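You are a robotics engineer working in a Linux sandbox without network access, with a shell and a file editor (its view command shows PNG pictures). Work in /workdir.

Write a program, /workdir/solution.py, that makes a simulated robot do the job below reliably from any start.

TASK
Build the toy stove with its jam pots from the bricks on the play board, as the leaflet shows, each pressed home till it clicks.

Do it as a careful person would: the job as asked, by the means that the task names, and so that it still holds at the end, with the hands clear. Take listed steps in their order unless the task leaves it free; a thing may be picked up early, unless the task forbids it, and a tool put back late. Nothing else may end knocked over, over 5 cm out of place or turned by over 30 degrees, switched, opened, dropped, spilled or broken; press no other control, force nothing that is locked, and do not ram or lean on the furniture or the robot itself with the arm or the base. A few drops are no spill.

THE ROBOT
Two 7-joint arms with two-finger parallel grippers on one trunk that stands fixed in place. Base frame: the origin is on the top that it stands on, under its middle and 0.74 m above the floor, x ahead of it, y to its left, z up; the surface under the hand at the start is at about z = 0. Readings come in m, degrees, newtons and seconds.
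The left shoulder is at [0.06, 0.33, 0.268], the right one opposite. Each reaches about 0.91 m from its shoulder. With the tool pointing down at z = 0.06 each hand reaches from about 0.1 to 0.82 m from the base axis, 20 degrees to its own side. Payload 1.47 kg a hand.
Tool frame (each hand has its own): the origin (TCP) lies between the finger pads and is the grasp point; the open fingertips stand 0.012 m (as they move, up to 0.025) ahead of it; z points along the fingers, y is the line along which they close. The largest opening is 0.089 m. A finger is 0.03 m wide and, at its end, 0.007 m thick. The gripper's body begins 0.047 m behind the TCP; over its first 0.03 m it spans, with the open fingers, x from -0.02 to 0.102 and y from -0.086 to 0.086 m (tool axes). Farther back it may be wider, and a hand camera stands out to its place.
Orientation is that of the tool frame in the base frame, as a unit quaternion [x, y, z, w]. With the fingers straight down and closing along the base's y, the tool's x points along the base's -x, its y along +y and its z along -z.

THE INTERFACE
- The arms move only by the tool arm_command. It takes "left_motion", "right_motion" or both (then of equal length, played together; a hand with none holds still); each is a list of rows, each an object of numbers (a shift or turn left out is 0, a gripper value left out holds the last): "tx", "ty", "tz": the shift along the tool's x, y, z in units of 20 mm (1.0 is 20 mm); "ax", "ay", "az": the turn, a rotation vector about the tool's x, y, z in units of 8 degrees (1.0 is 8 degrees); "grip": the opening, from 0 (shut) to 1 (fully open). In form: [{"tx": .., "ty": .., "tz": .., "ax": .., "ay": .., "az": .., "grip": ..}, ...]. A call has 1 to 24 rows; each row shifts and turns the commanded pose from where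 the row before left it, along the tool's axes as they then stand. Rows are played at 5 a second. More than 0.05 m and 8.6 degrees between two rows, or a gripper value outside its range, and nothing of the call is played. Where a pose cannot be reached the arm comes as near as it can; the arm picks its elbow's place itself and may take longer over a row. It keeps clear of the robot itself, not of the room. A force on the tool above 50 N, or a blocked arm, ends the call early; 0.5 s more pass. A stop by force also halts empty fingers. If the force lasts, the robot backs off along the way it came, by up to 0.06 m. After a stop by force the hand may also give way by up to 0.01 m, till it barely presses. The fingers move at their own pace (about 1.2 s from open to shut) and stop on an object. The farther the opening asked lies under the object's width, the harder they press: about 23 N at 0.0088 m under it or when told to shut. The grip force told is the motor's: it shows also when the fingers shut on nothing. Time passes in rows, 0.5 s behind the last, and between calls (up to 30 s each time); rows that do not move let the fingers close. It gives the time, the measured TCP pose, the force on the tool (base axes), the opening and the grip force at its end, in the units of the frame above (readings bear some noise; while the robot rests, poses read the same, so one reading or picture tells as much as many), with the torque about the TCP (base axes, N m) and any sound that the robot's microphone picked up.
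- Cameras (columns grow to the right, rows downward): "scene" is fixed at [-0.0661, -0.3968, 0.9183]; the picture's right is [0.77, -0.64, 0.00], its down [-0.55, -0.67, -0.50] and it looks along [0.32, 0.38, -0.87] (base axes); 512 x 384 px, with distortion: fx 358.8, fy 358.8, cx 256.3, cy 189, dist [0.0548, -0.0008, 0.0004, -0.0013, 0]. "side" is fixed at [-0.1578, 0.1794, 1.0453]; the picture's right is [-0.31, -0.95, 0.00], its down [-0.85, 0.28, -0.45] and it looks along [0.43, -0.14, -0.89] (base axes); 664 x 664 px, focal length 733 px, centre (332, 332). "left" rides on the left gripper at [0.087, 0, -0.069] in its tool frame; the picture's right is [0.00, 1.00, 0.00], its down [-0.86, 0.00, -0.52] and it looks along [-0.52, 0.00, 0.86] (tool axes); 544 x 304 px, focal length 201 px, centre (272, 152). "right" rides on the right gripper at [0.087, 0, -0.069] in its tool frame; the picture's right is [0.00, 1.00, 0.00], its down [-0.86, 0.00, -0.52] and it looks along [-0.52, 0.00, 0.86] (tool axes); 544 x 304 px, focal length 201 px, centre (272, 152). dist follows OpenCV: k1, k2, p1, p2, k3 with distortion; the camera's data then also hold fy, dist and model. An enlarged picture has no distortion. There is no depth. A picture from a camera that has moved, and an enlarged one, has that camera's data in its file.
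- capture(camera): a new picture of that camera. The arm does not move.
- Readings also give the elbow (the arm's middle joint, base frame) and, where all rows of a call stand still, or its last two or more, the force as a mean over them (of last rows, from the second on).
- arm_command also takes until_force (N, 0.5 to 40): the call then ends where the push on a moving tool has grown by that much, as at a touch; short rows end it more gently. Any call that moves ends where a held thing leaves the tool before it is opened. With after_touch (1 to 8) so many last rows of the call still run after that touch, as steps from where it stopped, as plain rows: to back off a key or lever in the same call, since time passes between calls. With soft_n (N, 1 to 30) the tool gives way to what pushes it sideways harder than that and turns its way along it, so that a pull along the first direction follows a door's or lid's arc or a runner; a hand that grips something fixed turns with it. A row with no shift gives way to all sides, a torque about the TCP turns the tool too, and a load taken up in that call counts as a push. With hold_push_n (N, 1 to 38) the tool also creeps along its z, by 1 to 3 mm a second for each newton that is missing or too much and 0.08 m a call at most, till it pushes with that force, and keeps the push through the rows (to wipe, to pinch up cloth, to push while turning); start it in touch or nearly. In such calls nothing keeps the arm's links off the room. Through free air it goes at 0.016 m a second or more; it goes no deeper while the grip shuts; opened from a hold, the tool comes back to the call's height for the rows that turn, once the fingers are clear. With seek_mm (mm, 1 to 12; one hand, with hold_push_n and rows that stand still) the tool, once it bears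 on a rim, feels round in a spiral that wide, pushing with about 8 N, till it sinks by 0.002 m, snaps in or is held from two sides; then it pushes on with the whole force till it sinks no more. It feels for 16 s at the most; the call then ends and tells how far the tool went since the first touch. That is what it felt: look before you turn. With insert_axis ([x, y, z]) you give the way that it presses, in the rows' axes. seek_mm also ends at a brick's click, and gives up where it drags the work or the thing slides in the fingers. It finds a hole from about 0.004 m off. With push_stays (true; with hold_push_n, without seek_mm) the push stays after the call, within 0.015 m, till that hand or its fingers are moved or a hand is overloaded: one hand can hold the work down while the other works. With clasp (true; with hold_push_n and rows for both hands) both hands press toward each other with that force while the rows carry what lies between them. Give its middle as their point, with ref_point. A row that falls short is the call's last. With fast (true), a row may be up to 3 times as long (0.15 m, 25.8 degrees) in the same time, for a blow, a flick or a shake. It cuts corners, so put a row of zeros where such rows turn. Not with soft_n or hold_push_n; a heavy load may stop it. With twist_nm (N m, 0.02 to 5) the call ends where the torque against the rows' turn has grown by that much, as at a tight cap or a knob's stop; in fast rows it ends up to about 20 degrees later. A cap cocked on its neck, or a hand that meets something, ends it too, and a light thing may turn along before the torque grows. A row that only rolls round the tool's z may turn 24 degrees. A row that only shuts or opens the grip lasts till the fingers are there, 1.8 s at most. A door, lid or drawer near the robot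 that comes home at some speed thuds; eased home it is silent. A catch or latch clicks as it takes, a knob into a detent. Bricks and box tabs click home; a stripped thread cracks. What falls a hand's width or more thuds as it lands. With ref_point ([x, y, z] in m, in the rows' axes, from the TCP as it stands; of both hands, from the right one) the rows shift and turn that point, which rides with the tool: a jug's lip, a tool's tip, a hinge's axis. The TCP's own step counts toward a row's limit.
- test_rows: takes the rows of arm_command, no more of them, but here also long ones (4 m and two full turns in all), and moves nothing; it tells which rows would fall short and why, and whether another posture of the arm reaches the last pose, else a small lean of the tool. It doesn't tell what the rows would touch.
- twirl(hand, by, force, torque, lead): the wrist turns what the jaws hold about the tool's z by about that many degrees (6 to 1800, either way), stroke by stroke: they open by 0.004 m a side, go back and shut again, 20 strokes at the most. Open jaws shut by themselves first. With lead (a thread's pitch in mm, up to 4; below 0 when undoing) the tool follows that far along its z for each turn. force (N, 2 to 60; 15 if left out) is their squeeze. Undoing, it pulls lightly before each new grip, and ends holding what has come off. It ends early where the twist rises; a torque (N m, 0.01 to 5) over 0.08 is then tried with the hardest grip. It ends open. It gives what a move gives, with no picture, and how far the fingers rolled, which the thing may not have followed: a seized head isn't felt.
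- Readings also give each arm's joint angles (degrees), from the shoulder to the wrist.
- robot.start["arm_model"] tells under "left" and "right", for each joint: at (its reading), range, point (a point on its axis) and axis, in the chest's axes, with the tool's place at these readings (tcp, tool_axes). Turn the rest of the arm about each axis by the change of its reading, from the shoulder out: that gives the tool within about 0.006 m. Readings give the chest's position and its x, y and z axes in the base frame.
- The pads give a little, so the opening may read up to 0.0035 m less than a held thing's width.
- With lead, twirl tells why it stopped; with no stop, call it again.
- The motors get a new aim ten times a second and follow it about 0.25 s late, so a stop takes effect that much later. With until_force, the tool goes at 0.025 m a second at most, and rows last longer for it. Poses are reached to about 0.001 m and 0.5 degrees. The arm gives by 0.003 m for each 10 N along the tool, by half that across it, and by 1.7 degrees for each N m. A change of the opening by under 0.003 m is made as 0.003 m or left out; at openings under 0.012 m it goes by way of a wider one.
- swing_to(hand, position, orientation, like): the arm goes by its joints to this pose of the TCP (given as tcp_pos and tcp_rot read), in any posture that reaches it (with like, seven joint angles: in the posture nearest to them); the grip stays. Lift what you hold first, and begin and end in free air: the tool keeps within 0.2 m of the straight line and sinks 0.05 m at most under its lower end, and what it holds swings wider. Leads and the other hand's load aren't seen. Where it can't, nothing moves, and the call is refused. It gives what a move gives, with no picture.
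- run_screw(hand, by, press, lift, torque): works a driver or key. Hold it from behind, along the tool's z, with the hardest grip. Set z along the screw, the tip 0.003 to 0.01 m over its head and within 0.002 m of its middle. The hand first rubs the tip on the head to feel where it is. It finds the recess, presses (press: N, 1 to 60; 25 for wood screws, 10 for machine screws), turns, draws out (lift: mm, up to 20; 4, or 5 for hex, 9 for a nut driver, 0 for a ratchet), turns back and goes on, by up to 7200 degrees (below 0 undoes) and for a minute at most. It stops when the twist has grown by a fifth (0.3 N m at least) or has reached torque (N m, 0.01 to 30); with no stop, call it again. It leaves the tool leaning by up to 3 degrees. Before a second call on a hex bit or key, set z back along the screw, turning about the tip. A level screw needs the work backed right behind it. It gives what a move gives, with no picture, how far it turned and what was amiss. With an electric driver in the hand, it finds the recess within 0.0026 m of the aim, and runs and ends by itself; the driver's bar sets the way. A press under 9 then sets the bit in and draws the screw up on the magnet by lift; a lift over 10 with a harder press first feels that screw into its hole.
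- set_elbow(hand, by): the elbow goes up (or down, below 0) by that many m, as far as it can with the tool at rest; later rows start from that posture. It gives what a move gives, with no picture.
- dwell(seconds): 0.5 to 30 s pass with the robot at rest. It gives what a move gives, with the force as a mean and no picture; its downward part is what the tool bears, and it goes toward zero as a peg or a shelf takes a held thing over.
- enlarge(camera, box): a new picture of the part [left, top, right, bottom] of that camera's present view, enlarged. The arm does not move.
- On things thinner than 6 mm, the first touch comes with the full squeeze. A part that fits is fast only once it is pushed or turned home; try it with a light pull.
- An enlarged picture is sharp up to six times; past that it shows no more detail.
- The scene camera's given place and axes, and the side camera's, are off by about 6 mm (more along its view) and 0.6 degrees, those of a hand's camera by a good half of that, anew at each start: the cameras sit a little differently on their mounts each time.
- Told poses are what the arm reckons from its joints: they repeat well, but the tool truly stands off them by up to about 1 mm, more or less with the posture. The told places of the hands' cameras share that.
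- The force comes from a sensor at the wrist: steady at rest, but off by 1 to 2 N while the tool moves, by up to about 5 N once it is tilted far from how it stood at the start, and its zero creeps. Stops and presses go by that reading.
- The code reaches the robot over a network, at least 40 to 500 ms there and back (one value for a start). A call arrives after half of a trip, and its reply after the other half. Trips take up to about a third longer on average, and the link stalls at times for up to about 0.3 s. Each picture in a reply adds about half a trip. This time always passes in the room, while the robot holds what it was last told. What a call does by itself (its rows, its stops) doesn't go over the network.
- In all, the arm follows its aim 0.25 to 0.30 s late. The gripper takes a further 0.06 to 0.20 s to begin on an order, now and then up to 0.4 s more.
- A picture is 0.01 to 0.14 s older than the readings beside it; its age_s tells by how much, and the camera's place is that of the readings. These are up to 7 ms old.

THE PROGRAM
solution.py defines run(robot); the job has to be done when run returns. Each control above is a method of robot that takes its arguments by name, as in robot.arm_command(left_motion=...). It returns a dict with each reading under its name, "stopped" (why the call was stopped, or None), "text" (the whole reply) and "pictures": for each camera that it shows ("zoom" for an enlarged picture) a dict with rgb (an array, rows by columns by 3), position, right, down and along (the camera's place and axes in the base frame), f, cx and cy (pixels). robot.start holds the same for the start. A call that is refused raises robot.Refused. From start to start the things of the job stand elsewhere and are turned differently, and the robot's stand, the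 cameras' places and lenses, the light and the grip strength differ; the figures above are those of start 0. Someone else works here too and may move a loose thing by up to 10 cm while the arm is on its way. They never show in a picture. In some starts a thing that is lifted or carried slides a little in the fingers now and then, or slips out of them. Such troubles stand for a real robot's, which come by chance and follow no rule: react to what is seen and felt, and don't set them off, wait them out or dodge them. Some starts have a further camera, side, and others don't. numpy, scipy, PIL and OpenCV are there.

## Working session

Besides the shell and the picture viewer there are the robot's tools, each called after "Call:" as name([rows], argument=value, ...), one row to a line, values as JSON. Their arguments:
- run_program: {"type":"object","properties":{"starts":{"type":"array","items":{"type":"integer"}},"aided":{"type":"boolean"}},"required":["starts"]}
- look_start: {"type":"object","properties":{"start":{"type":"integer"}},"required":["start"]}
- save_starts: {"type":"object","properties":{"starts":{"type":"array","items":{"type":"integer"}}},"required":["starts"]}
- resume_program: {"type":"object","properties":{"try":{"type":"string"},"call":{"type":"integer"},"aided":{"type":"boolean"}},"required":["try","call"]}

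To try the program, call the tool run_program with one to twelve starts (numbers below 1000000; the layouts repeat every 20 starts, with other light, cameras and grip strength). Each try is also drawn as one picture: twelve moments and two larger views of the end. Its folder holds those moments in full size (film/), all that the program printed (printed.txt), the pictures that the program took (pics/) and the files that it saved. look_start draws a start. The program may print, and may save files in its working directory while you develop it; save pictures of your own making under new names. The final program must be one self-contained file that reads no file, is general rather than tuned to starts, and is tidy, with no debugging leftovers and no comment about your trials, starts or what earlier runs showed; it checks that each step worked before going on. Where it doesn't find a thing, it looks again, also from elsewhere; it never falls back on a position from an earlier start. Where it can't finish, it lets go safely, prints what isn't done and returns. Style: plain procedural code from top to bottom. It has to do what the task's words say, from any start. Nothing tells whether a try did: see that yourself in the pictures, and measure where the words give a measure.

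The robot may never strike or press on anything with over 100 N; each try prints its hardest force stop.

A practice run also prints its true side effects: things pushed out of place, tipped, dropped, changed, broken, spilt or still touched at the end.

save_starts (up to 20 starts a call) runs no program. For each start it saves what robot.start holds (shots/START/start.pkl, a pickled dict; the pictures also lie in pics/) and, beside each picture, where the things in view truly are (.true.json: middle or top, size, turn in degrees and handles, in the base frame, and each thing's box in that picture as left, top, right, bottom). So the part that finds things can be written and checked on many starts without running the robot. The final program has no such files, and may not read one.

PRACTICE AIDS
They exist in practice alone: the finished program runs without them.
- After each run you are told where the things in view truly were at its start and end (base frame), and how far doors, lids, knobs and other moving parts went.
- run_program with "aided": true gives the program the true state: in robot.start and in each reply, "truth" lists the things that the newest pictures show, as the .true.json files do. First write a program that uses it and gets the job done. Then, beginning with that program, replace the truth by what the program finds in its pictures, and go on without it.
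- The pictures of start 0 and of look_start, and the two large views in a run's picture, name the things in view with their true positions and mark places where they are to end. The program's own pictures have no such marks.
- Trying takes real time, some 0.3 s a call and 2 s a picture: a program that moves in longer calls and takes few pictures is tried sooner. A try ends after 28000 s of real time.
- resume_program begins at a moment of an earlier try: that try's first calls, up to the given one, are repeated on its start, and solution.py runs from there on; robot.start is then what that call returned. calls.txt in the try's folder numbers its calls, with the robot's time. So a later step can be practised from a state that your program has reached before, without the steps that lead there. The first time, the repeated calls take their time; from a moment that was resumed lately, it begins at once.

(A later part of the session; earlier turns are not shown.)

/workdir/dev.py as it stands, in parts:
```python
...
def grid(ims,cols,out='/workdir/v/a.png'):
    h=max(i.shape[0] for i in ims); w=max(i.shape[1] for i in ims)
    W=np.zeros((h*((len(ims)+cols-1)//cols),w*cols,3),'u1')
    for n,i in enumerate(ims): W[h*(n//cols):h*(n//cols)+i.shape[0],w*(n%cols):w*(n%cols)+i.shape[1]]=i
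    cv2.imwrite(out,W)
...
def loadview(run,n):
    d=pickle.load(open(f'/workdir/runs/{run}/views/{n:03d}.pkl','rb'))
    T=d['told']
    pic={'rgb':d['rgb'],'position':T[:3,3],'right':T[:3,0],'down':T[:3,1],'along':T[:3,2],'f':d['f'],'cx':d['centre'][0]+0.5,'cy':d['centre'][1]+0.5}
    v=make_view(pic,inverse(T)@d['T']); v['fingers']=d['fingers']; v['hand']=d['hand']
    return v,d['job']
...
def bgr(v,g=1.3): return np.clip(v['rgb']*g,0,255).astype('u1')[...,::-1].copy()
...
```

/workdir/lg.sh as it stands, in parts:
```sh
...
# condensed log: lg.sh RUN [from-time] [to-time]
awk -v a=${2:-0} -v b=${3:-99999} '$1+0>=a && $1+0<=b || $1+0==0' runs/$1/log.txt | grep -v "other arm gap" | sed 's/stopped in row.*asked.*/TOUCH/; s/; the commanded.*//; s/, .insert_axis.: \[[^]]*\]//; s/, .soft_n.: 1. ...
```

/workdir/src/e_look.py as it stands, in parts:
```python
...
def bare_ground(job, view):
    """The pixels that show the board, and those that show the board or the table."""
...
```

```bash
cd /workdir && sed -i 's/s\/; the commanded.\*\/\/;/s\/; the commanded.*\/\/; s\/ head pan, tilt: \\[[^]]*\\]\/\/; s\/ hardest press of base, trunk or arm so far: [0-9]* N stops so far: [0-9]*\/\/;/' lg.sh && cat lg.sh && W=200 ./lg.sh 027_start24 | grep -v "picture\|    elbow\| elbow " | head -150
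```

```text
#!/bin/bash
# condensed log: lg.sh RUN [from-time] [to-time]
awk -v a=${2:-0} -v b=${3:-99999} '$1+0>=a && $1+0<=b || $1+0==0' runs/$1/log.txt | grep -v "other arm gap" | sed 's/stopped in row.*asked.*/TOUCH/; s/; the commanded.*//; s/ head pan, tilt: \[[^]]*\]//; s/ hardest press of base, trunk or arm so far: [0-9]* N stops so far: [0-9]*//; s/, .insert_axis.: \[[^]]*\]//; s/, .soft_n.: 1.5//; s/ \[ *-\?[0-9]\+ \+-\?[0-9]\+ \+-\?[0-9]\+ \+-\?[0-9]\+ \+-\?[0-9]\+ \+-\?[0-9]\+ \+-\?[0-9]\+\]//; s/  */ /g' | cut -c1-${W:-190}
1080.6 lifted [-0.12 0.327 0.505] off 0.047 [ -4. -47. -10. 151. -7. 76. 8.]
1082.3 lifted [ 0.181 -0.363 0.538] off 0.129 [-37. 28. 117. 124. -26. 72. -88.]
1082.3 STEP 12 ('red', 'round plate', 1, 1, 0.064, 0)
1084.0 > r 2 [199.6 60.2 250.7] yaw -0.0 lean 0.1 F [0.3, -0.1, -0.5] w 88.5 0
1085.4 lifted [ 0.094 -0.347 0.563] off 0.038 [ -74. 14. 148. 125. -8. 66. -103.]
1085.4 on model [220. 107. 13.] s 0.559 | round plate m0.69 q0.84 h0.00 o0.01 [233.3 106.9 13. ] [ 17.1 -20.4 -59.3]
1085.4 found red round plate [233.3 106.9 13. ] [ 17.1 -20.4 -59.3] raw z 10.3 m 0.69 [ 1.32 1.37 -0.65 -1.55]
1085.4 no plan
1085.4 SHOVE ('red', 'round plate') ('left', array([-0.018, 0.03 , 0. ]), '[228.5 81.4 44. ] [180. 0. 1.5]', np.float64(0.06188669811141004))
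1099.8 > r 24 [ 302. -277.4 249.8] yaw -168.3 lean 0.4 F [0.2, 0.2, -0.5] w 88.5 0
1101.0 lifted [-0.105 -0.408 0.503] off 0.042 [-157. 48. 172. 151. -6. 76. 7.]
1104.2 > l 12 [227.6 81. 84.3] yaw -178.6 lean 0.2 F [-0.3, 0.2, -0.4] w 29.5 0
1105.4 lifted [0.016 0.348 0.562] off 0.026 [ 41. -19. 17. 162. 9. 36. 51.]
1105.4 doubt m-1.94 q0.00
1105.4 identify [232. 107. 16.] | small round brick m-0.81 q0.62 h0.00 o0.19 t6 | small round brick m-0.94 q0.53 h0.00 o0.33 t7 | round plate m-0.97 q0.27 h0.99 o0.65 t81
1114.2 > l 8 [300.3 59.4 250.2] yaw 134.9 lean 0.3 F [-0.6, 0.6, -0.5] w 88.5 0
1114.2 on model [217. 106. 13.] s 0.336 | round plate m-0.57 q0.53 h0.99 o0.06 [215.4 125.2 20. ] [ 62.8 1.4 -90.1]
1114.2 on model [311. 26. 22.] s 0.134 | round plate m-1.04 q0.26 h1.00 o0.55 [299. 7. 11.7] [ 93.1 -49.2 0.9]
1126.5 > l 13 [299.9 59.4 250.3] yaw -135.0 lean 0.1 F [-0.5, 0.7, -0.2] w 88.5 0
1126.5 on model [250. 116. 88.] s 0.218 | round plate m-0.33 q0.51 h0.53 o0.72 [242. 98.7 63.4] [ 57.7 -32.4 -71. ]
1126.5 on model [330. 95. 19.] s 0.132 | round plate m-0.77 q0.44 h0.99 o0.53 [339.2 73.1 21.6] [ 75.4 -65.5 -75.3]
1139.2 > l 9 [299. 299.6 249.5] yaw -179.8 lean 0.3 F [-0.4, 0.5, -0.3] w 88.5 0
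1140.2 lifted [-0.112 0.413 0.496] off 0.060 [ 23. -50. -11. 152. -9. 78. 18.]
1140.2 gone? ('yellow', '1x2 brick')
1140.2 doubt m-0.64 q0.87
1140.2 identify [350. 218. 16.] | 1x2 brick m0.25 q0.75 h0.48 o0.04 t17 | small round brick m0.12 q0.60 h0.42 o0.03 t23 | small round brick m0.06 q0.59 h0.44 o0.08 t0
1140.2 identify [216. 107. 14.] | round plate m0.30 q0.77 h0.00 o0.17 t27 | 1x2 brick m-0.19 q0.44 h0.06 o0.52 t21 | 1x2 brick m-0.23 q0.31 h0.05 o0.47 t5
1190.3 > l 8 [399.7 178.9 250.1] yaw 134.8 lean 0.1 F [-0.4, 0.5, -0.1] w 88.5 0
1190.3 identify [350. 220. 14.] | 1x2 brick m0.84 q0.87 h0.00 o0.07 t0 | small round brick m0.35 q0.52 h0.00 o0.17 t6 | round plate m-0.24 q0.38 h0.49 o0.21 t5
1190.3 found yellow 1x2 brick [350.5 218. 6. ] [ 0. 0. 168.9] raw z 6.6 m 0.84 [ 1.42 1.64 0.34 -1.02]
1190.3 on model [303. 44. 31.] s 0.162 | round plate m-0.12 q0.56 h0.00 o0.60 [296.7 48.3 35.1] [119.3 -13.3 83.1]
1190.3 on model [302. 104. 31.] s 0.147 | round plate m-0.86 q0.37 h0.00 o0.59 [308.3 105.4 31.1] [ 53.5 -35.2 -61.3]
1202.0 > l 10 [300.1 399.6 249.4] yaw -164.1 lean 0.4 F [-0.3, 0.4, -0.2] w 88.5 0
1203.0 lifted [-0.124 0.36 0.5 ] off 0.082 [ 5. -48. -16. 151. -12. 77. 13.]
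1206.3 > r 13 [ 400.1 -300.7 250. ] yaw -90.2 lean 0.3 F [0.1, 0.0, -0.4] w 88.5 0
1207.9 lifted [-0.017 -0.363 0.554] off 0.027 [-163. 26. 170. 138. -5. 68. -80.]
1213.3 > r 22 [200.9 -60.3 249. ] yaw 134.9 lean 0.4 F [0.3, 0.1, -0.6] w 88.5 0
1214.4 lifted [ 0.022 -0.446 0.54 ] off 0.019 [-111. 34. 174. 144. -4. 70. 111.]
1214.4 identify [219. 110. 14.] | 1x2 brick m-0.16 q0.56 h0.06 o0.47 t27 | 1x2 brick m-0.24 q0.27 h0.03 o0.47 t0 | round plate m-0.29 q0.36 h0.07 o0.34 t94
1214.4 on model [225. 101. 16.] s 0.651 | round plate m-0.30 q0.75 h1.00 o0.02 [209.7 104.8 15.5] [ 72.2 -52.6 -75.8]
1214.4 on model [243. 86. 64.] s 0.202 | round plate m-0.37 q0.69 h1.00 o0.03 [213.1 86.9 34. ] [ 73.9 -47.7 -77.9]
1228.6 > r 7 [400.3 -60.7 249.6] yaw 134.8 lean 0.3 F [0.1, -0.1, -0.4] w 88.5 0
1231.7 > r 10 [ 302.4 -276.5 249.9] yaw -168.1 lean 0.4 F [0.2, 0.0, -0.5] w 88.5 0
1233.2 lifted [-0.1 -0.417 0.504] off 0.052 [-154. 48. 170. 151. -8. 77. 9.]
1236.1 > l 11 [200.2 539.4 250.5] yaw -90.4 lean 0.3 F [-0.4, 0.4, -0.3] w 88.5 0
1237.1 lifted [-0.102 0.238 0.5 ] off 0.085 [-34. -48. -17. 150. -13. 77. 47.]
1243.0 > l 24 [234.6 160.6 250.5] yaw 94.0 lean 0.3 F [-0.7, 0.5, -0.3] w 88.5 0
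1245.2 > l 8 [197.4 59.1 249.8] yaw 44.9 lean 0.5 F [-0.7, 0.5, -0.4] w 88.5 0
1245.2 identify [-36. 332. 14.] | round plate m-0.30 q0.22 h0.18 o0.38 t4 | round plate m-0.31 q0.20 h0.19 o0.39 t10 | small round brick m-1.03 q0.27 h0.00 o0.51 t14
1245.2 identify [215. 104. 14.] | round plate m0.57 q0.76 h0.00 o0.07 t27 | small round brick m0.27 q0.38 h0.01 o0.12 t14 | small round brick m0.11 q0.26 h0.03 o0.16 t5
1245.2 found red round plate [233.3 107.5 13.2] [-22.1 -16.5 37. ] raw z 10.4 m 0.57 [ 1.26 1.4 -0.62 -2.11]
1245.2 plan left RELAY red cost 10.59 tool [217.1 113.2 40.2] [-176.1 -15.1 -26.4] H [ 9.4 0. 30.5] [169.6 6. -60.5]
1255.1 > l 18 [201.3 115.9 97.8] yaw 154.0 lean 15.8 F [-0.5, 0.3, -0.1] w 39.5 0
1256.4 lifted [-0.037 0.451 0.522] off 0.024 [ 55. -41. 12. 178. -8. 33. 45.]
1256.4 found red round plate [233.4 107.5 13.2] [-22.2 -16.2 36.7] raw z 12.8 m 0.80 [ 1.35 1.65 -0.7 -2.45]
1256.4 again [ 0.1 -0.1 -0.1] [-0.2 0.4 -0.1]
1257.6 > l 2 [207.3 115.1 79.4] yaw 153.9 lean 15.1 F [-0.6, 0.2, -0.2] w 39.5 0
1260.4 > l 11 {'until_force': 6} [216.6 113.6 40.2] yaw 154.0 lean 15.3 F [-0.3, 0.4, 0.0] w 39.5 0
1261.7 > l 1 [216.5 113.7 40.2] yaw 153.9 lean 15.6 F [-0.3, 0.2, 0.1] w 31.2 19
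1262.7 > l 2 [216.7 113.8 52.1] yaw 153.9 lean 15.6 F [-0.5, 0.4, -0.4] w 31.2 20
1262.7 plate [280.8 73.5 6.2] [ -0.2 -0. -88.8] q 0.75 outline 0.000
1264.2 > l 2 [211.4 114.5 70.2] yaw 153.9 lean 15.6 F [-0.5, 0.3, 0.0] w 31.2 20
1265.4 > l 3 [195.4 118.8 130.4] yaw 153.9 lean 15.6 F [-0.3, 0.4, -0.1] w 31.2 20
1265.4 hold [-0.8 0.2 -0.7] [0.4 0.1 1.2] q 0.76 H [ 9.8 0.3 31.6] [170. 6. -61.5]
1270.0 > l 17 [396.5 89.5 63.1] yaw -119.7 lean 11.7 F [0.0, 0.3, -0.1] w 31.2 20
1270.0 hold [ 1. 0.2 -0. ] [ 0.1 0.1 -0.1] q 0.81 H [10.1 -0.7 31.5] [170.1 5.9 -61.4]
1272.1 > l 7 {'until_force': 6} [396.4 88.5 38.8] yaw -119.7 lean 11.6 F [-0.3, 0.3, -0.2] w 31.2 20
1273.3 > l 1 [396.5 88.5 38.8] yaw -120.2 lean 11.5 F [-0.4, 0.7, -0.1] w 40.0 0
1274.5 > l 3 [402.1 99.3 98.4] yaw -120.3 lean 11.6 F [-0.4, 0.6, -0.3] w 40.0 0
1274.5 found red round plate [398.5 91.6 6. ] [ 0. 0. 121.6] raw z 6.1 m 0.88 [ 0.79 1.17 -0.37 -2.85]
1274.5 plan left direct red cost 4.39 tool [398.5 91.6 32. ] [-180. 0. -148.4] H [ 0. 0. 26.] [180. 0. 90.]
1280.7 > l 24 [399.5 93.9 124.6] yaw 69.1 lean 1.9 F [-0.4, 0.6, -0.4] w 40.0 0
1282.8 > l 7 [398. 91.8 91.3] yaw 32.0 lean 0.2 F [-0.3, 0.3, -0.3] w 40.0 0
1282.8 found red round plate [398.4 91.9 6. ] [ 0. 0. 121.6] raw z 5.8 m 0.82 [ 1.58 1.71 -0.67 -2.56]
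1282.8 again [ 0.3 -0. 0. ] [ 0. 0. -0.]
1284.0 > l 2 [398.2 91.5 71.7] yaw 31.6 lean 0.3 F [-0.5, 0.4, -0.1] w 40.0 0
1286.6 > l 10 {'until_force': 6} [398.5 91.5 32.6] yaw 31.5 lean 0.2 F [-0.5, 0.7, -0.2] w 40.0 0
1288.0 > l 1 [398.5 91.5 32.6] yaw 31.5 lean 0.2 F [-0.8, 0.6, -0.3] w 31.5 20
1289.0 > l 2 [398.8 91.6 62.2] yaw 31.6 lean 0.2 F [-0.5, 0.5, -0.2] w 31.5 20
1294.6 > l 24 [263.2 105.6 137.6] yaw -178.9 lean 0.3 F [-0.4, 0.6, -0.5] w 31.5 20
1295.5 lifted [-0.033 0.352 0.55 ] off 0.054 [ 25. -28. 23. 157. 14. 50. 38.]
1295.5 hold [-0.2 -0.2 0.6] [-0. -2. 0.2] q 0.78 H [-0.3 0. 26. ] [-179.9 1.8 89.7]
1295.5 plate [280.7 73.6 6.1] [ -0.2 0. -88.8] q 0.73 outline 0.000
1297.2 > l 2 [264.1 104.3 133.7] yaw -178.9 lean 2.1 F [-0.5, 0.6, -0.4] w 31.5 20
1299.3 > l 7 {'until_force': 6} [264. 104.8 110.3] yaw -179.3 lean 1.5 F [-0.6, 0.3, -0.3] w 31.5 21
1299.3 hold [0.3 0.2 0.1] [ 0.6 0.1 -0.4] q 0.65 H [-0. 0.3 25.9] [-179.4 1.7 90.1]
1299.3 plate [280.7 73.5 6.1] [ -0.2 0. -88.8] q 0.71 outline 0.000
1299.3 hover [ 0. -0.3 7.9] [ 0.8 -0.2 -0.7]
1300.9 > l 2 [265. 104.3 107.9] yaw -178.6 lean 2.0 F [-0.2, 0.3, -0.4] w 31.5 20
1301.9 > l 2 [264.6 105.7 108.7] yaw -178.6 lean 1.5 F [-0.5, 0.6, -0.3] w 31.5 20
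1302.9 > l 2 [263.9 104.3 107.7] yaw -178.6 lean 2.0 F [-0.4, 0.7, -0.6] w 31.5 20
1302.9 before [ 0.5 -0.6 5.3] [0. 0.1 0. ]
1304.4 > l 7 {'until_force': 4} [264. 104.4 105.1] yaw -178.6 lean 2.0 F [-0.7, 0.8, 0.1] w 31.5 20 TOUCH
1306.0 > l 5 {'hold_push_n': 13} [264.2 104.2 101.8] yaw -178.6 lean 2.0 F [-3.7, 1.7, 12.8] w 31.5 20 heard: click
1307.6 > l 5 {'hold_push_n': 9} [264.1 104.2 101.8] yaw -178.6 lean 2.0 F [0.1, 1.2, 9.4] w 31.5 20
1308.6 > l 2 [264.1 104.1 101.8] yaw -178.6 lean 2.0 F [-2.8, 2.4, 5.6] w 31.5 20
1308.6 after True [ 0.7 -0.4 -0.6] [0. 0.1 0. ]
1310.1 > l 1 [264.1 104.2 101.7] yaw -178.6 lean 2.0 F [-0.7, 0.5, -0.4] w 39.5 0
1311.3 > l 3 [263.8 104. 149.3] yaw -178.7 lean 2.4 F [-0.3, 0.4, -0.4] w 39.5 0
1311.3 plate [280.5 73.1 5.9] [ -0.1 0. -88.5] q 0.77 outline 0.002
1311.3 proud [-0. 0. -0.5] [ 0.5 0.1 -0.1] q 0.68
1311.3 STEP 13 ('blue', 'round brick', 5, 1, 0.064, 0)
1311.3 plan left direct blue cost 3.67 tool [592.6 364.8 32.8] [180. 0. 104.8] H [-2.5 0. 32.8] [-180. 0. 75.]
1317.1 > l 17 [593.1 365.6 92.5] yaw -75.2 lean 0.1 F [-0.7, 0.4, -0.2] w 39.5 0
1317.1 found blue round brick [593.2 361.9 0. ] [ 0. 0. 29.8] raw z 0.1 m 0.78 [-1.14 -0.41 -0.14 -2.36]
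1317.1 again [-0.2 -0.4 0. ] [0. 0. 0.]
1318.3 > l 2 [592.3 363.9 72.7] yaw -75.3 lean 0.2 F [-0.6, 0.5, -0.3] w 39.5 0
1321.0 > l 10 {'until_force': 6} [592.3 363.2 33.3] yaw -75.3 lean 0.2 F [-0.4, 0.3, -0.4] w 39.5 0
1322.2 > l 1 [592.2 363.2 33.3] yaw -75.3 lean 0.2 F [-0.6, 0.4, -0.2] w 31.5 20
1323.3 > l 2 [592.7 363.3 62.4] yaw -75.3 lean 0.4 F [-0.5, 0.6, -0.5] w 31.5 20
1328.8 > l 24 [376.1 146.4 140.8] yaw 150.3 lean 9.9 F [-0.5, 0.3, -0.3] w 31.5 20
1331.8 > l 12 [279.1 1. 144.7] yaw 76.5 lean 14.6 F [-0.4, 0.3, -0.4] w 31.5 20
1331.8 DROP at [279.1 1.1 144.5] [ 166.9 -6.4 -102.9]
1333.0 > l 1 [279.1 1. 144.6] yaw 76.5 lean 14.6 F [-0.5, 0.3, -0.2] w 51.5 0
1334.2 > l 3 [279.1 1. 144.6] yaw 76.5 lean 14.6 F [-0.5, 0.3, -0.3] w 51.5 0
1335.8 > l 1 [279.1 1.1 144.6] yaw 76.5 lean 14.6 F [-0.5, 0.4, -0.3] w 0.0 17
1336.8 > l 2 [279.1 1.1 144.6] yaw 76.5 lean 14.6 F [-0.5, 0.3, -0.2] w 0.0 16
1336.8 LOST
1337.8 > l 2 [280. 1.1 151.1] yaw 76.5 lean 14.6 F [-0.4, 0.4, -0.4] w 0.0 16
1343.2 > l 21 [300.1 59. 249.4] yaw -135.0 lean 0.1 F [-0.5, 0.5, -0.2] w 88.7 0
1344.4 lifted [-0.023 0.332 0.554] off 0.061 [ 18. -25. 27. 135. 12. 68. 83.]
1344.4 identify [ 35. -65. 14.] | round brick m0.38 q0.61 h0.00 o0.19 t90 | round brick m0.37 q0.61 h0.00 o0.20 t90 | round brick m-0.13 q0.27 h0.00 o0.61 t21
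1344.4 on model [310. 123. 22.] s 0.133 | round brick m-1.47 q0.49 h0.00 o0.88 [308.9 101.5 14.1] [ 97.4 -54.5 80.8]
1344.4 on model [204. 82. 13.] s 0.107 | round brick m-1.71 q0.53 h1.00 o0.60 [183.6 98.6 22.8] [117.4 -6.8 86.5]
1363.7 > l 13 [399.9 179.6 251.2] yaw 134.8 lean 0.2 F [-0.6, 0.5, -0.2] w 88.7 0
1363.7 on model [305. 44. 34.] s 0.186 | round brick m-2.12 q0.55 h0.00 o0.90 [313.4 41.1 4.7] [ 54.6 -30.9 -73.1]
1363.7 on model [302. 104. 31.] s 0.159 | round brick m-1.32 q0.33 h0.00 o0.88 [300.3 101.8 31.1] [156.3 -52.7 31.3]
1374.9 > l 8 [299.6 299. 250. ] yaw -179.8 lean 0.3 F [-0.3, 0.5, -0.2] w 88.7 0
1374.9 gone? ('yellow', '1x2 brick')
1374.9 doubt m-0.67 q0.86
1374.9 identify [350. 218. 16.] | 1x2 brick m0.20 q0.71 h0.50 o0.04 t16 | small round brick m0.11 q0.61 h0.44 o0.02 t23 | small round brick m0.04 q0.58 h0.45 o0.08 t0
1408.7 > l 14 [299.3 59.3 249.7] yaw 89.9 lean 0.3 F [-0.5, 0.4, -0.1] w 88.7 0
1408.7 identify [350. 219. 14.] | 1x2 brick m0.71 q0.89 h0.00 o0.12 t0 | small round brick m0.27 q0.53 h0.00 o0.12 t0 | round brick m-0.75 q0.46 h0.00 o0.32 t0
1408.7 found yellow 1x2 brick [350.2 218.2 6. ] [ 0. 0. 169.1] raw z 7.4 m 0.71 [ 1.67 2.08 0.48 -0.77]
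1408.7 on model [304. 22. 37.] s 0.058 | round brick m-0.77 q0.58 h0.00 o0.84 [309.9 29.4 14.7] [-170.9 -82.6 -97.3]
1408.7 on model [314. 6. 16.] s 0.058 | round brick m-1.39 q0.29 h0.00 o0.96 [310.4 24.3 18.2] [ 97.5 -32.5 -5.1]
1422.5 > l 16 [299.9 399.3 252.1] yaw -163.9 lean 0.5 F [-0.6, 0.5, -0.2] w 88.7 0
1423.4 lifted [-0.122 0.332 0.503] off 0.051 [ -2. -48. -10. 151. -8. 76. 9.]
1426.7 > r 13 [ 400.1 -299.8 249.5] yaw -89.9 lean 0.3 F [0.3, 0.0, -0.5] w 88.5 0
1428.3 lifted [-0.017 -0.363 0.554] off 0.026 [-163. 26. 170. 138. -5. 68. -81.]
1433.7 > r 22 [199.9 -60.4 248.1] yaw 134.8 lean 0.5 F [0.5, -0.1, -0.3] w 88.5 0
1434.6 lifted [ 0.062 -0.461 0.535] off 0.062 [-96. 36. 163. 144. -11. 71. 118.]
1434.6 on model [261. 82. 76.] s 0.226 | round brick m-1.43 q0.60 h1.00 o0.07 [228.6 95.8 47. ] [ 79.3 8.5 -91.5]
1434.6 on model [265. 18. 34.] s 0.213 | round brick m-0.77 q0.61 h0.00 o0.95 [270.2 -14.2 55. ] [ 53.6 -42.8 -152.4]
1448.7 > r 21 [199.5 59.6 250.3] yaw -89.8 lean 0.2 F [0.4, -0.2, -0.3] w 88.5 0
1449.7 lifted [ 0.13 -0.357 0.556] off 0.076 [-54. 19. 129. 125. -16. 68. -7.]
1449.7 on model [247. 106. 91.] s 0.182 | round brick m-0.72 q0.60 h0.00 o0.82 [244.1 71.9 64.9] [ 95.2 -22.2 -90.1]
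1449.7 on model [312. 141. 19.] s 0.151 | round brick m-0.80 q0.54 h0.00 o0.85 [295.9 121.6 27.6] [ 92.7 -68.6 177.4]
1462.9 > r 14 [ 302.9 -275.9 249.2] yaw -168.3 lean 0.2 F [0.1, 0.0, -0.6] w 88.5 0
1464.4 lifted [-0.1 -0.417 0.504] off 0.051 [-154. 48. 170. 151. -8. 76. 9.]
```

View /workdir/runs/027_start24/film.png

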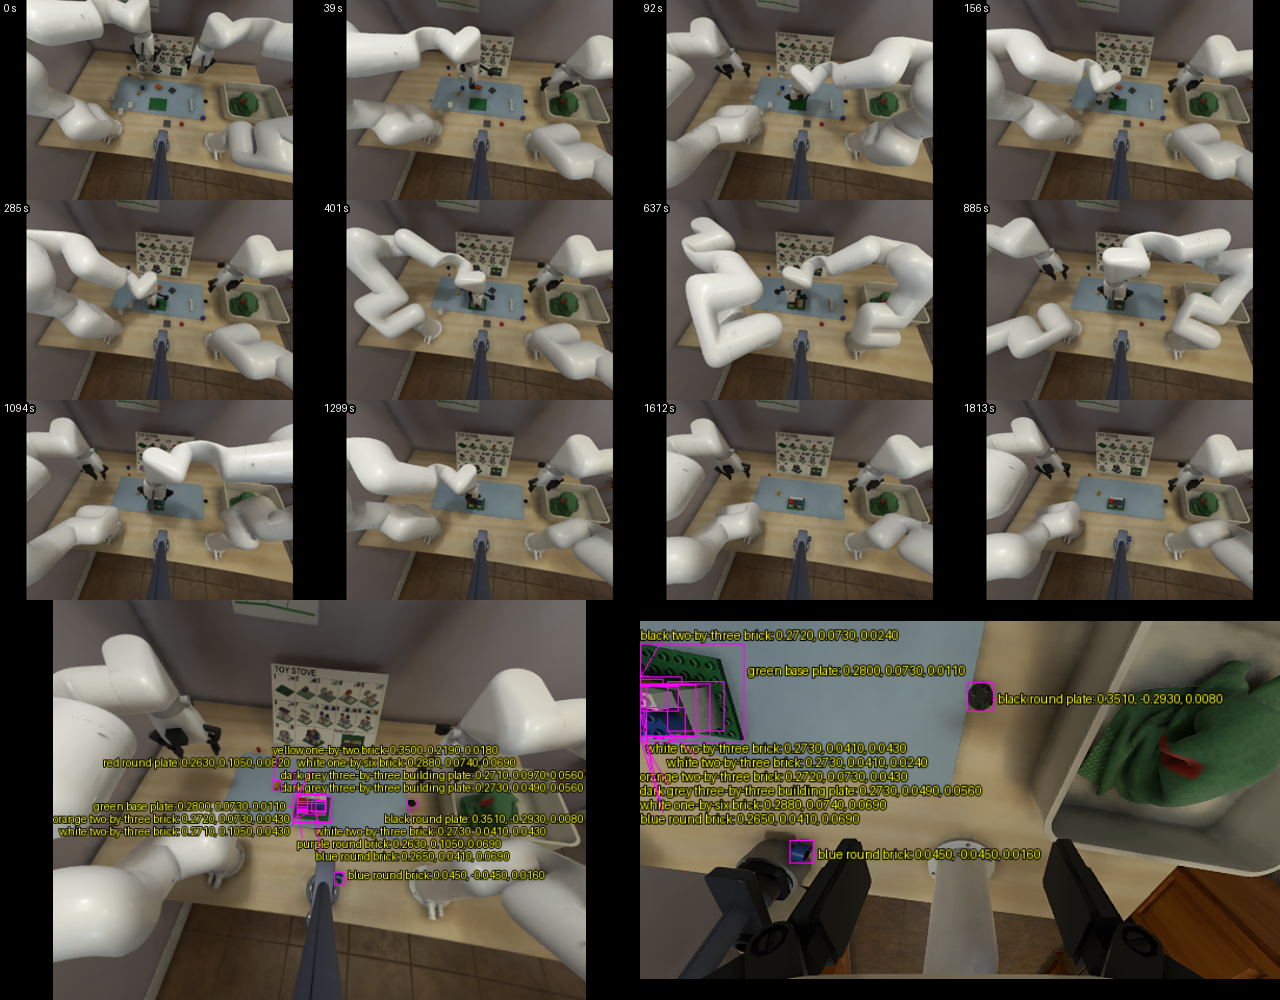

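```bash
cd /workdir && grep -n -B2 "identify \[350\. 218\|identify \[ 35\. -65\|identify \[ *[0-9][0-9]\. *-[0-9][0-9]\." runs/027_start24/log.txt | cut -c1-170 | head -60; for r in 013_start1 013_start8 015_start8 016_start20 016_start21 016_start31 022_start22 022_start23 022_start24 023_start23 024_start24; do echo $r steps $(grep -c STEP runs/$r/log.txt) lost $(grep -c LOST runs/$r/log.txt) induced $(grep -c DROP runs/$r/log.txt); done
```

```text
41-1140.2     picture 158 left zoom 5.5
42-1140.2   doubt m-0.64 q0.87
43:1140.2   identify [350. 218.  16.] | 1x2 brick m0.25 q0.75 h0.48 o0.04 t17 | small round brick m0.12 q0.60 h0.42 o0.03 t23 | small round brick m0.06 q0.59 h0.44 o0.08 
--
178-1344.4     picture 183 left zoom 1.0
179-1344.4     picture 184 left zoom 5.2
180:1344.4   identify [ 35. -65.  14.] | round brick m0.38 q0.61 h0.00 o0.19 t90 | round brick m0.37 q0.61 h0.00 o0.20 t90 | round brick m-0.13 q0.27 h0.00 o0.61 t21
--
194-1374.9     picture 189 left zoom 5.5
195-1374.9   doubt m-0.67 q0.86
196:1374.9   identify [350. 218.  16.] | 1x2 brick m0.20 q0.71 h0.50 o0.04 t16 | small round brick m0.11 q0.61 h0.44 o0.02 t23 | small round brick m0.04 q0.58 h0.45 o0.08
--
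320-1629.4     picture 219 right zoom 1.0
321-1629.4     picture 220 right zoom 3.7
322:1629.4   identify [ 56. -51.  14.] | round brick m0.27 q0.59 h0.00 o0.35 t90 | round brick m0.25 q0.57 h0.00 o0.35 t90 | round brick m-0.10 q0.31 h0.01 o0.55 t10
013_start1 steps 2 lost 0 induced 0
013_start8 steps 8 lost 0 induced 0
015_start8 steps 16 lost 0 induced 0
016_start20 steps 16 lost 0 induced 0
016_start21 steps 8 lost 1 induced 0
016_start31 steps 1 lost 0 induced 0
022_start22 steps 16 lost 0 induced 0
022_start23 steps 3 lost 2 induced 0
022_start24 steps 3 lost 1 induced 0
023_start23 steps 16 lost 0 induced 0
024_start24 steps 12 lost 8 induced 8
```

```bash
cd /workdir && cat > t6.py <<'E'
from dev import *
ims=[]
for n in (158,184,220):
    v,job=loadview('027_start24',n)
    ob,bare=bare_ground(job,v)
    ims+= [bgr(v), np.uint8(np.dstack([ob*255,bare*255,bare*0]))]
    print(n,job['tones'][v['hand']])
    if n==158:
        h,w=bare.shape; print(np.round(v['tone'][h//2-30:h//2+30:10,w//2-10],2))
grid(ims,2)
E
python3 t6.py; grep -n -B6 LOST runs/016_start21/log.txt runs/022_start2[34]/log.txt | cut -c1-200
```

```text
158 (array([-0.12669921,  0.05233884,  4.663158  ], dtype=float32), array([0.414757  , 0.09550905, 4.8010263 ], dtype=float32))
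[[0.55 0.08 4.98]
 [0.57 0.09 5.  ]
 [0.57 0.08 4.99]
 [0.57 0.09 5.01]
 [0.54 0.08 4.99]
 [0.91 0.13 4.3 ]]
184 (array([-0.12669921,  0.05233884,  4.663158  ], dtype=float32), array([0.414757  , 0.09550905, 4.8010263 ], dtype=float32))
220 (array([-0.05553985,  0.03585434,  4.656885  ], dtype=float32), array([0.49178743, 0.08206463, 4.8361053 ], dtype=float32))
runs/016_start21/log.txt-379- 378.2     > r 2  [398.1  -5.1  70.2] yaw -60.0 lean 0.2 F [0.1, 0.4, -0.3] w 56.1 0 [ -6  22  50 127 -26  41 -58]
runs/016_start21/log.txt-380- 380.9     > r 10 {'until_force': 6} [399.1  -4.2  31.5] yaw -59.9 lean 0.2 F [0.0, 0.5, 0.0] w 56.1 0 [ -1  27  45 127 -32  37 -53]
runs/016_start21/log.txt-381- 382.7     > r 1  [398.8  -4.5  31.8] yaw -59.9 lean 0.1 F [-0.9, -0.8, 3.5] w 47.7 24 [ -1  27  45 127 -32  37 -53]
runs/016_start21/log.txt-382- 383.7     > r 2  [398.8  -4.7  60.7] yaw -60.0 lean 0.1 F [0.2, 0.4, -0.5] w 47.7 23 [ -4  23  49 127 -27  40 -57]
runs/016_start21/log.txt-383- 385.7     > r 6  [271.2  34.9 110.8] yaw -88.8 lean 0.5 F [0.3, 0.3, -0.2] w 21.9 1 [ -1   2  61 137  -3  42 -29] stopped in row 6 (right hand): the held thing left the t
runs/016_start21/log.txt-384- 386.8     > r 2  [271.4  35.4 130.4] yaw -88.9 lean 0.5 F [0.1, 0.4, -0.5] w 0.0 20 [ -1  -2  61 136   3  45 -33]
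runs/016_start21/log.txt:385: 386.8 LOST
--
runs/022_start23/log.txt-1409-1845.4     > l 13  [510.8 274.3 250.8] yaw 173.2 lean 0.0 F [0.3, 0.5, 0.3] w 47.6 27 [-99 -67  68 112  60 100 -44]
runs/022_start23/log.txt-1410-1845.4     picture 422 left zoom 1.0
runs/022_start23/log.txt-1411-1845.4     picture 423 left zoom 2.7
runs/022_start23/log.txt-1412-1845.4   plate [391.  274.4   6.5] [   0.4    0.3 -119.9] q 0.68 outline 0.019
runs/022_start23/log.txt-1413-1850.1     > l 18  [445.8 262.9 177.8] yaw 122.5 lean 0.4 F [0.1, 0.4, 0.2] w 28.1 2 [-81 -66  71 132  60  87 -94] heard: thud stopped in row 8 (left hand): the held thin
runs/022_start23/log.txt-1414-1851.1     > l 2  [445.7 262.8 177.8] yaw 122.5 lean 0.4 F [0.3, 0.8, 0.2] w 0.0 21 [-81 -66  71 132  60  87 -94]
runs/022_start23/log.txt:1415:1851.1 LOST
--
runs/022_start23/log.txt-1430-1875.7     > l 2  [363.8 247.1  87.2] yaw 60.3 lean 0.2 F [0.1, 0.5, 0.4] w 56.0 0 [ -60  -60   77  153   65   69 -152]
runs/022_start23/log.txt-1431-1878.3     > l 10 {'until_force': 6} [364.5 246.7  47.1] yaw 60.2 lean 0.2 F [0.3, 0.5, 0.2] w 56.0 0 [ -64  -59   86  154   72   64 -154]
runs/022_start23/log.txt-1432-1880.2     > l 1  [364.5 246.9  47.3] yaw 60.3 lean 0.2 F [0.7, 0.6, 0.4] w 47.6 27 [ -64  -59   86  154   72   64 -154]
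runs/022_start23/log.txt-1433-1881.3     > l 2  [364.5 246.9  77.3] yaw 60.2 lean 0.2 F [0.3, 0.5, 0.2] w 44.8 2 [ -61  -60   79  153   67   68 -152]
runs/022_start23/log.txt-1434-1881.9     > l 4  [364.4 246.9  79.7] yaw 60.3 lean 0.3 F [0.2, 0.5, 0.1] w 17.2 1 [ -61  -60   79  153   66   68 -152] stopped in row 1 (left hand): the held thing left 
runs/022_start23/log.txt-1435-1883.1     > l 3  [364.6 247.  130. ] yaw 60.2 lean 0.3 F [0.3, 0.8, 0.2] w 0.0 23 [ -58  -62   68  151   58   75 -150]
runs/022_start23/log.txt:1436:1883.1 LOST
--
runs/022_start24/log.txt-112- 142.3     > l 1  [104.4 446.3  31.3] yaw -99.2 lean 23.7 F [-0.1, -0.2, 0.5] w 47.5 19 [-46 -28 -36 177 -17  52  19] head pan, tilt: [6.8, 61.5]
runs/022_start24/log.txt-113- 143.3     > l 2  [106.3 459.4  61.6] yaw -99.2 lean 23.7 F [0.0, 0.0, 0.0] w 47.5 20 [-47 -34 -34 173 -16  62  20] head pan, tilt: [6.8, 61.5]
runs/022_start24/log.txt-114- 144.5     > l 3  [111.4 489.4 130.2] yaw -99.1 lean 23.8 F [0.0, -0.2, 0.0] w 47.5 19 [-46 -38 -30 162 -13  76  20] head pan, tilt: [6.8, 61.5]
runs/022_start24/log.txt-115- 144.5     picture 37 left zoom 2.5
runs/022_start24/log.txt-116- 144.5   hold [-0.5 -1.6 -2. ] [-4.5 -0.  -0.1] q 0.77 H [ 5.9 -0.2 33.8] [151.8   0.1 -89.8]
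runs/022_start24/log.txt-117- 147.8     > l 24  [279.  432.4 115.9] yaw -166.2 lean 6.7 F [-0.1, -0.2, -0.1] w 19.2 2 [-12 -40 -21 169  -9  50  -9] head pan, tilt: [6.8, 61.5] stopped in row 10 (left 
runs/022_start24/log.txt:118: 147.8 LOST
```

View /workdir/v/a.png

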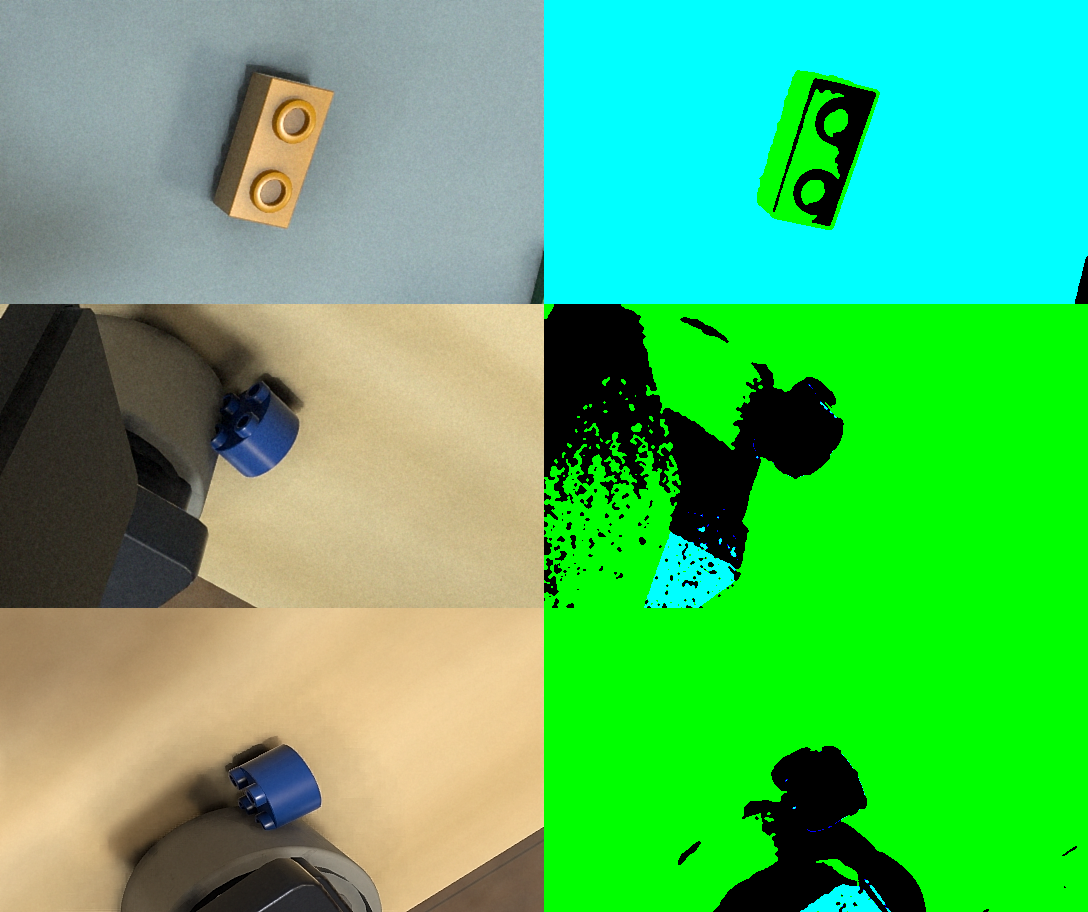

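```bash
cd /workdir && ls && wc -l src/*.py
```

```text
__pycache__
build.sh
chk.py
dev.py
e1.py
e2.py
e3.py
e4.py
ed.py
elb.py
exp
exp.sh
fk.py
lg.sh
mk.sh
montage.py
pics
presses.py
rep.py
runs
shots
show.py
showmap.py
simplan.py
solution.py
src
src_016
src_022
src_bak1
start0
t1.py
t10.py
t2.py
t3.py
t4.py
t5.py
t6.py
t7.py
t8.py
t9.py
tones.pkl
tools_rect.py
truth.json
v
   222 src/a_model.py
   142 src/b_fit.py
   157 src/c_room.py
   280 src/d_arm.py
   209 src/e_look.py
   399 src/f_find.py
   256 src/g_plan.py
   365 src/h_hand.py
   129 src/y_run.py
    50 src/z_dev.py
  2209 total
```

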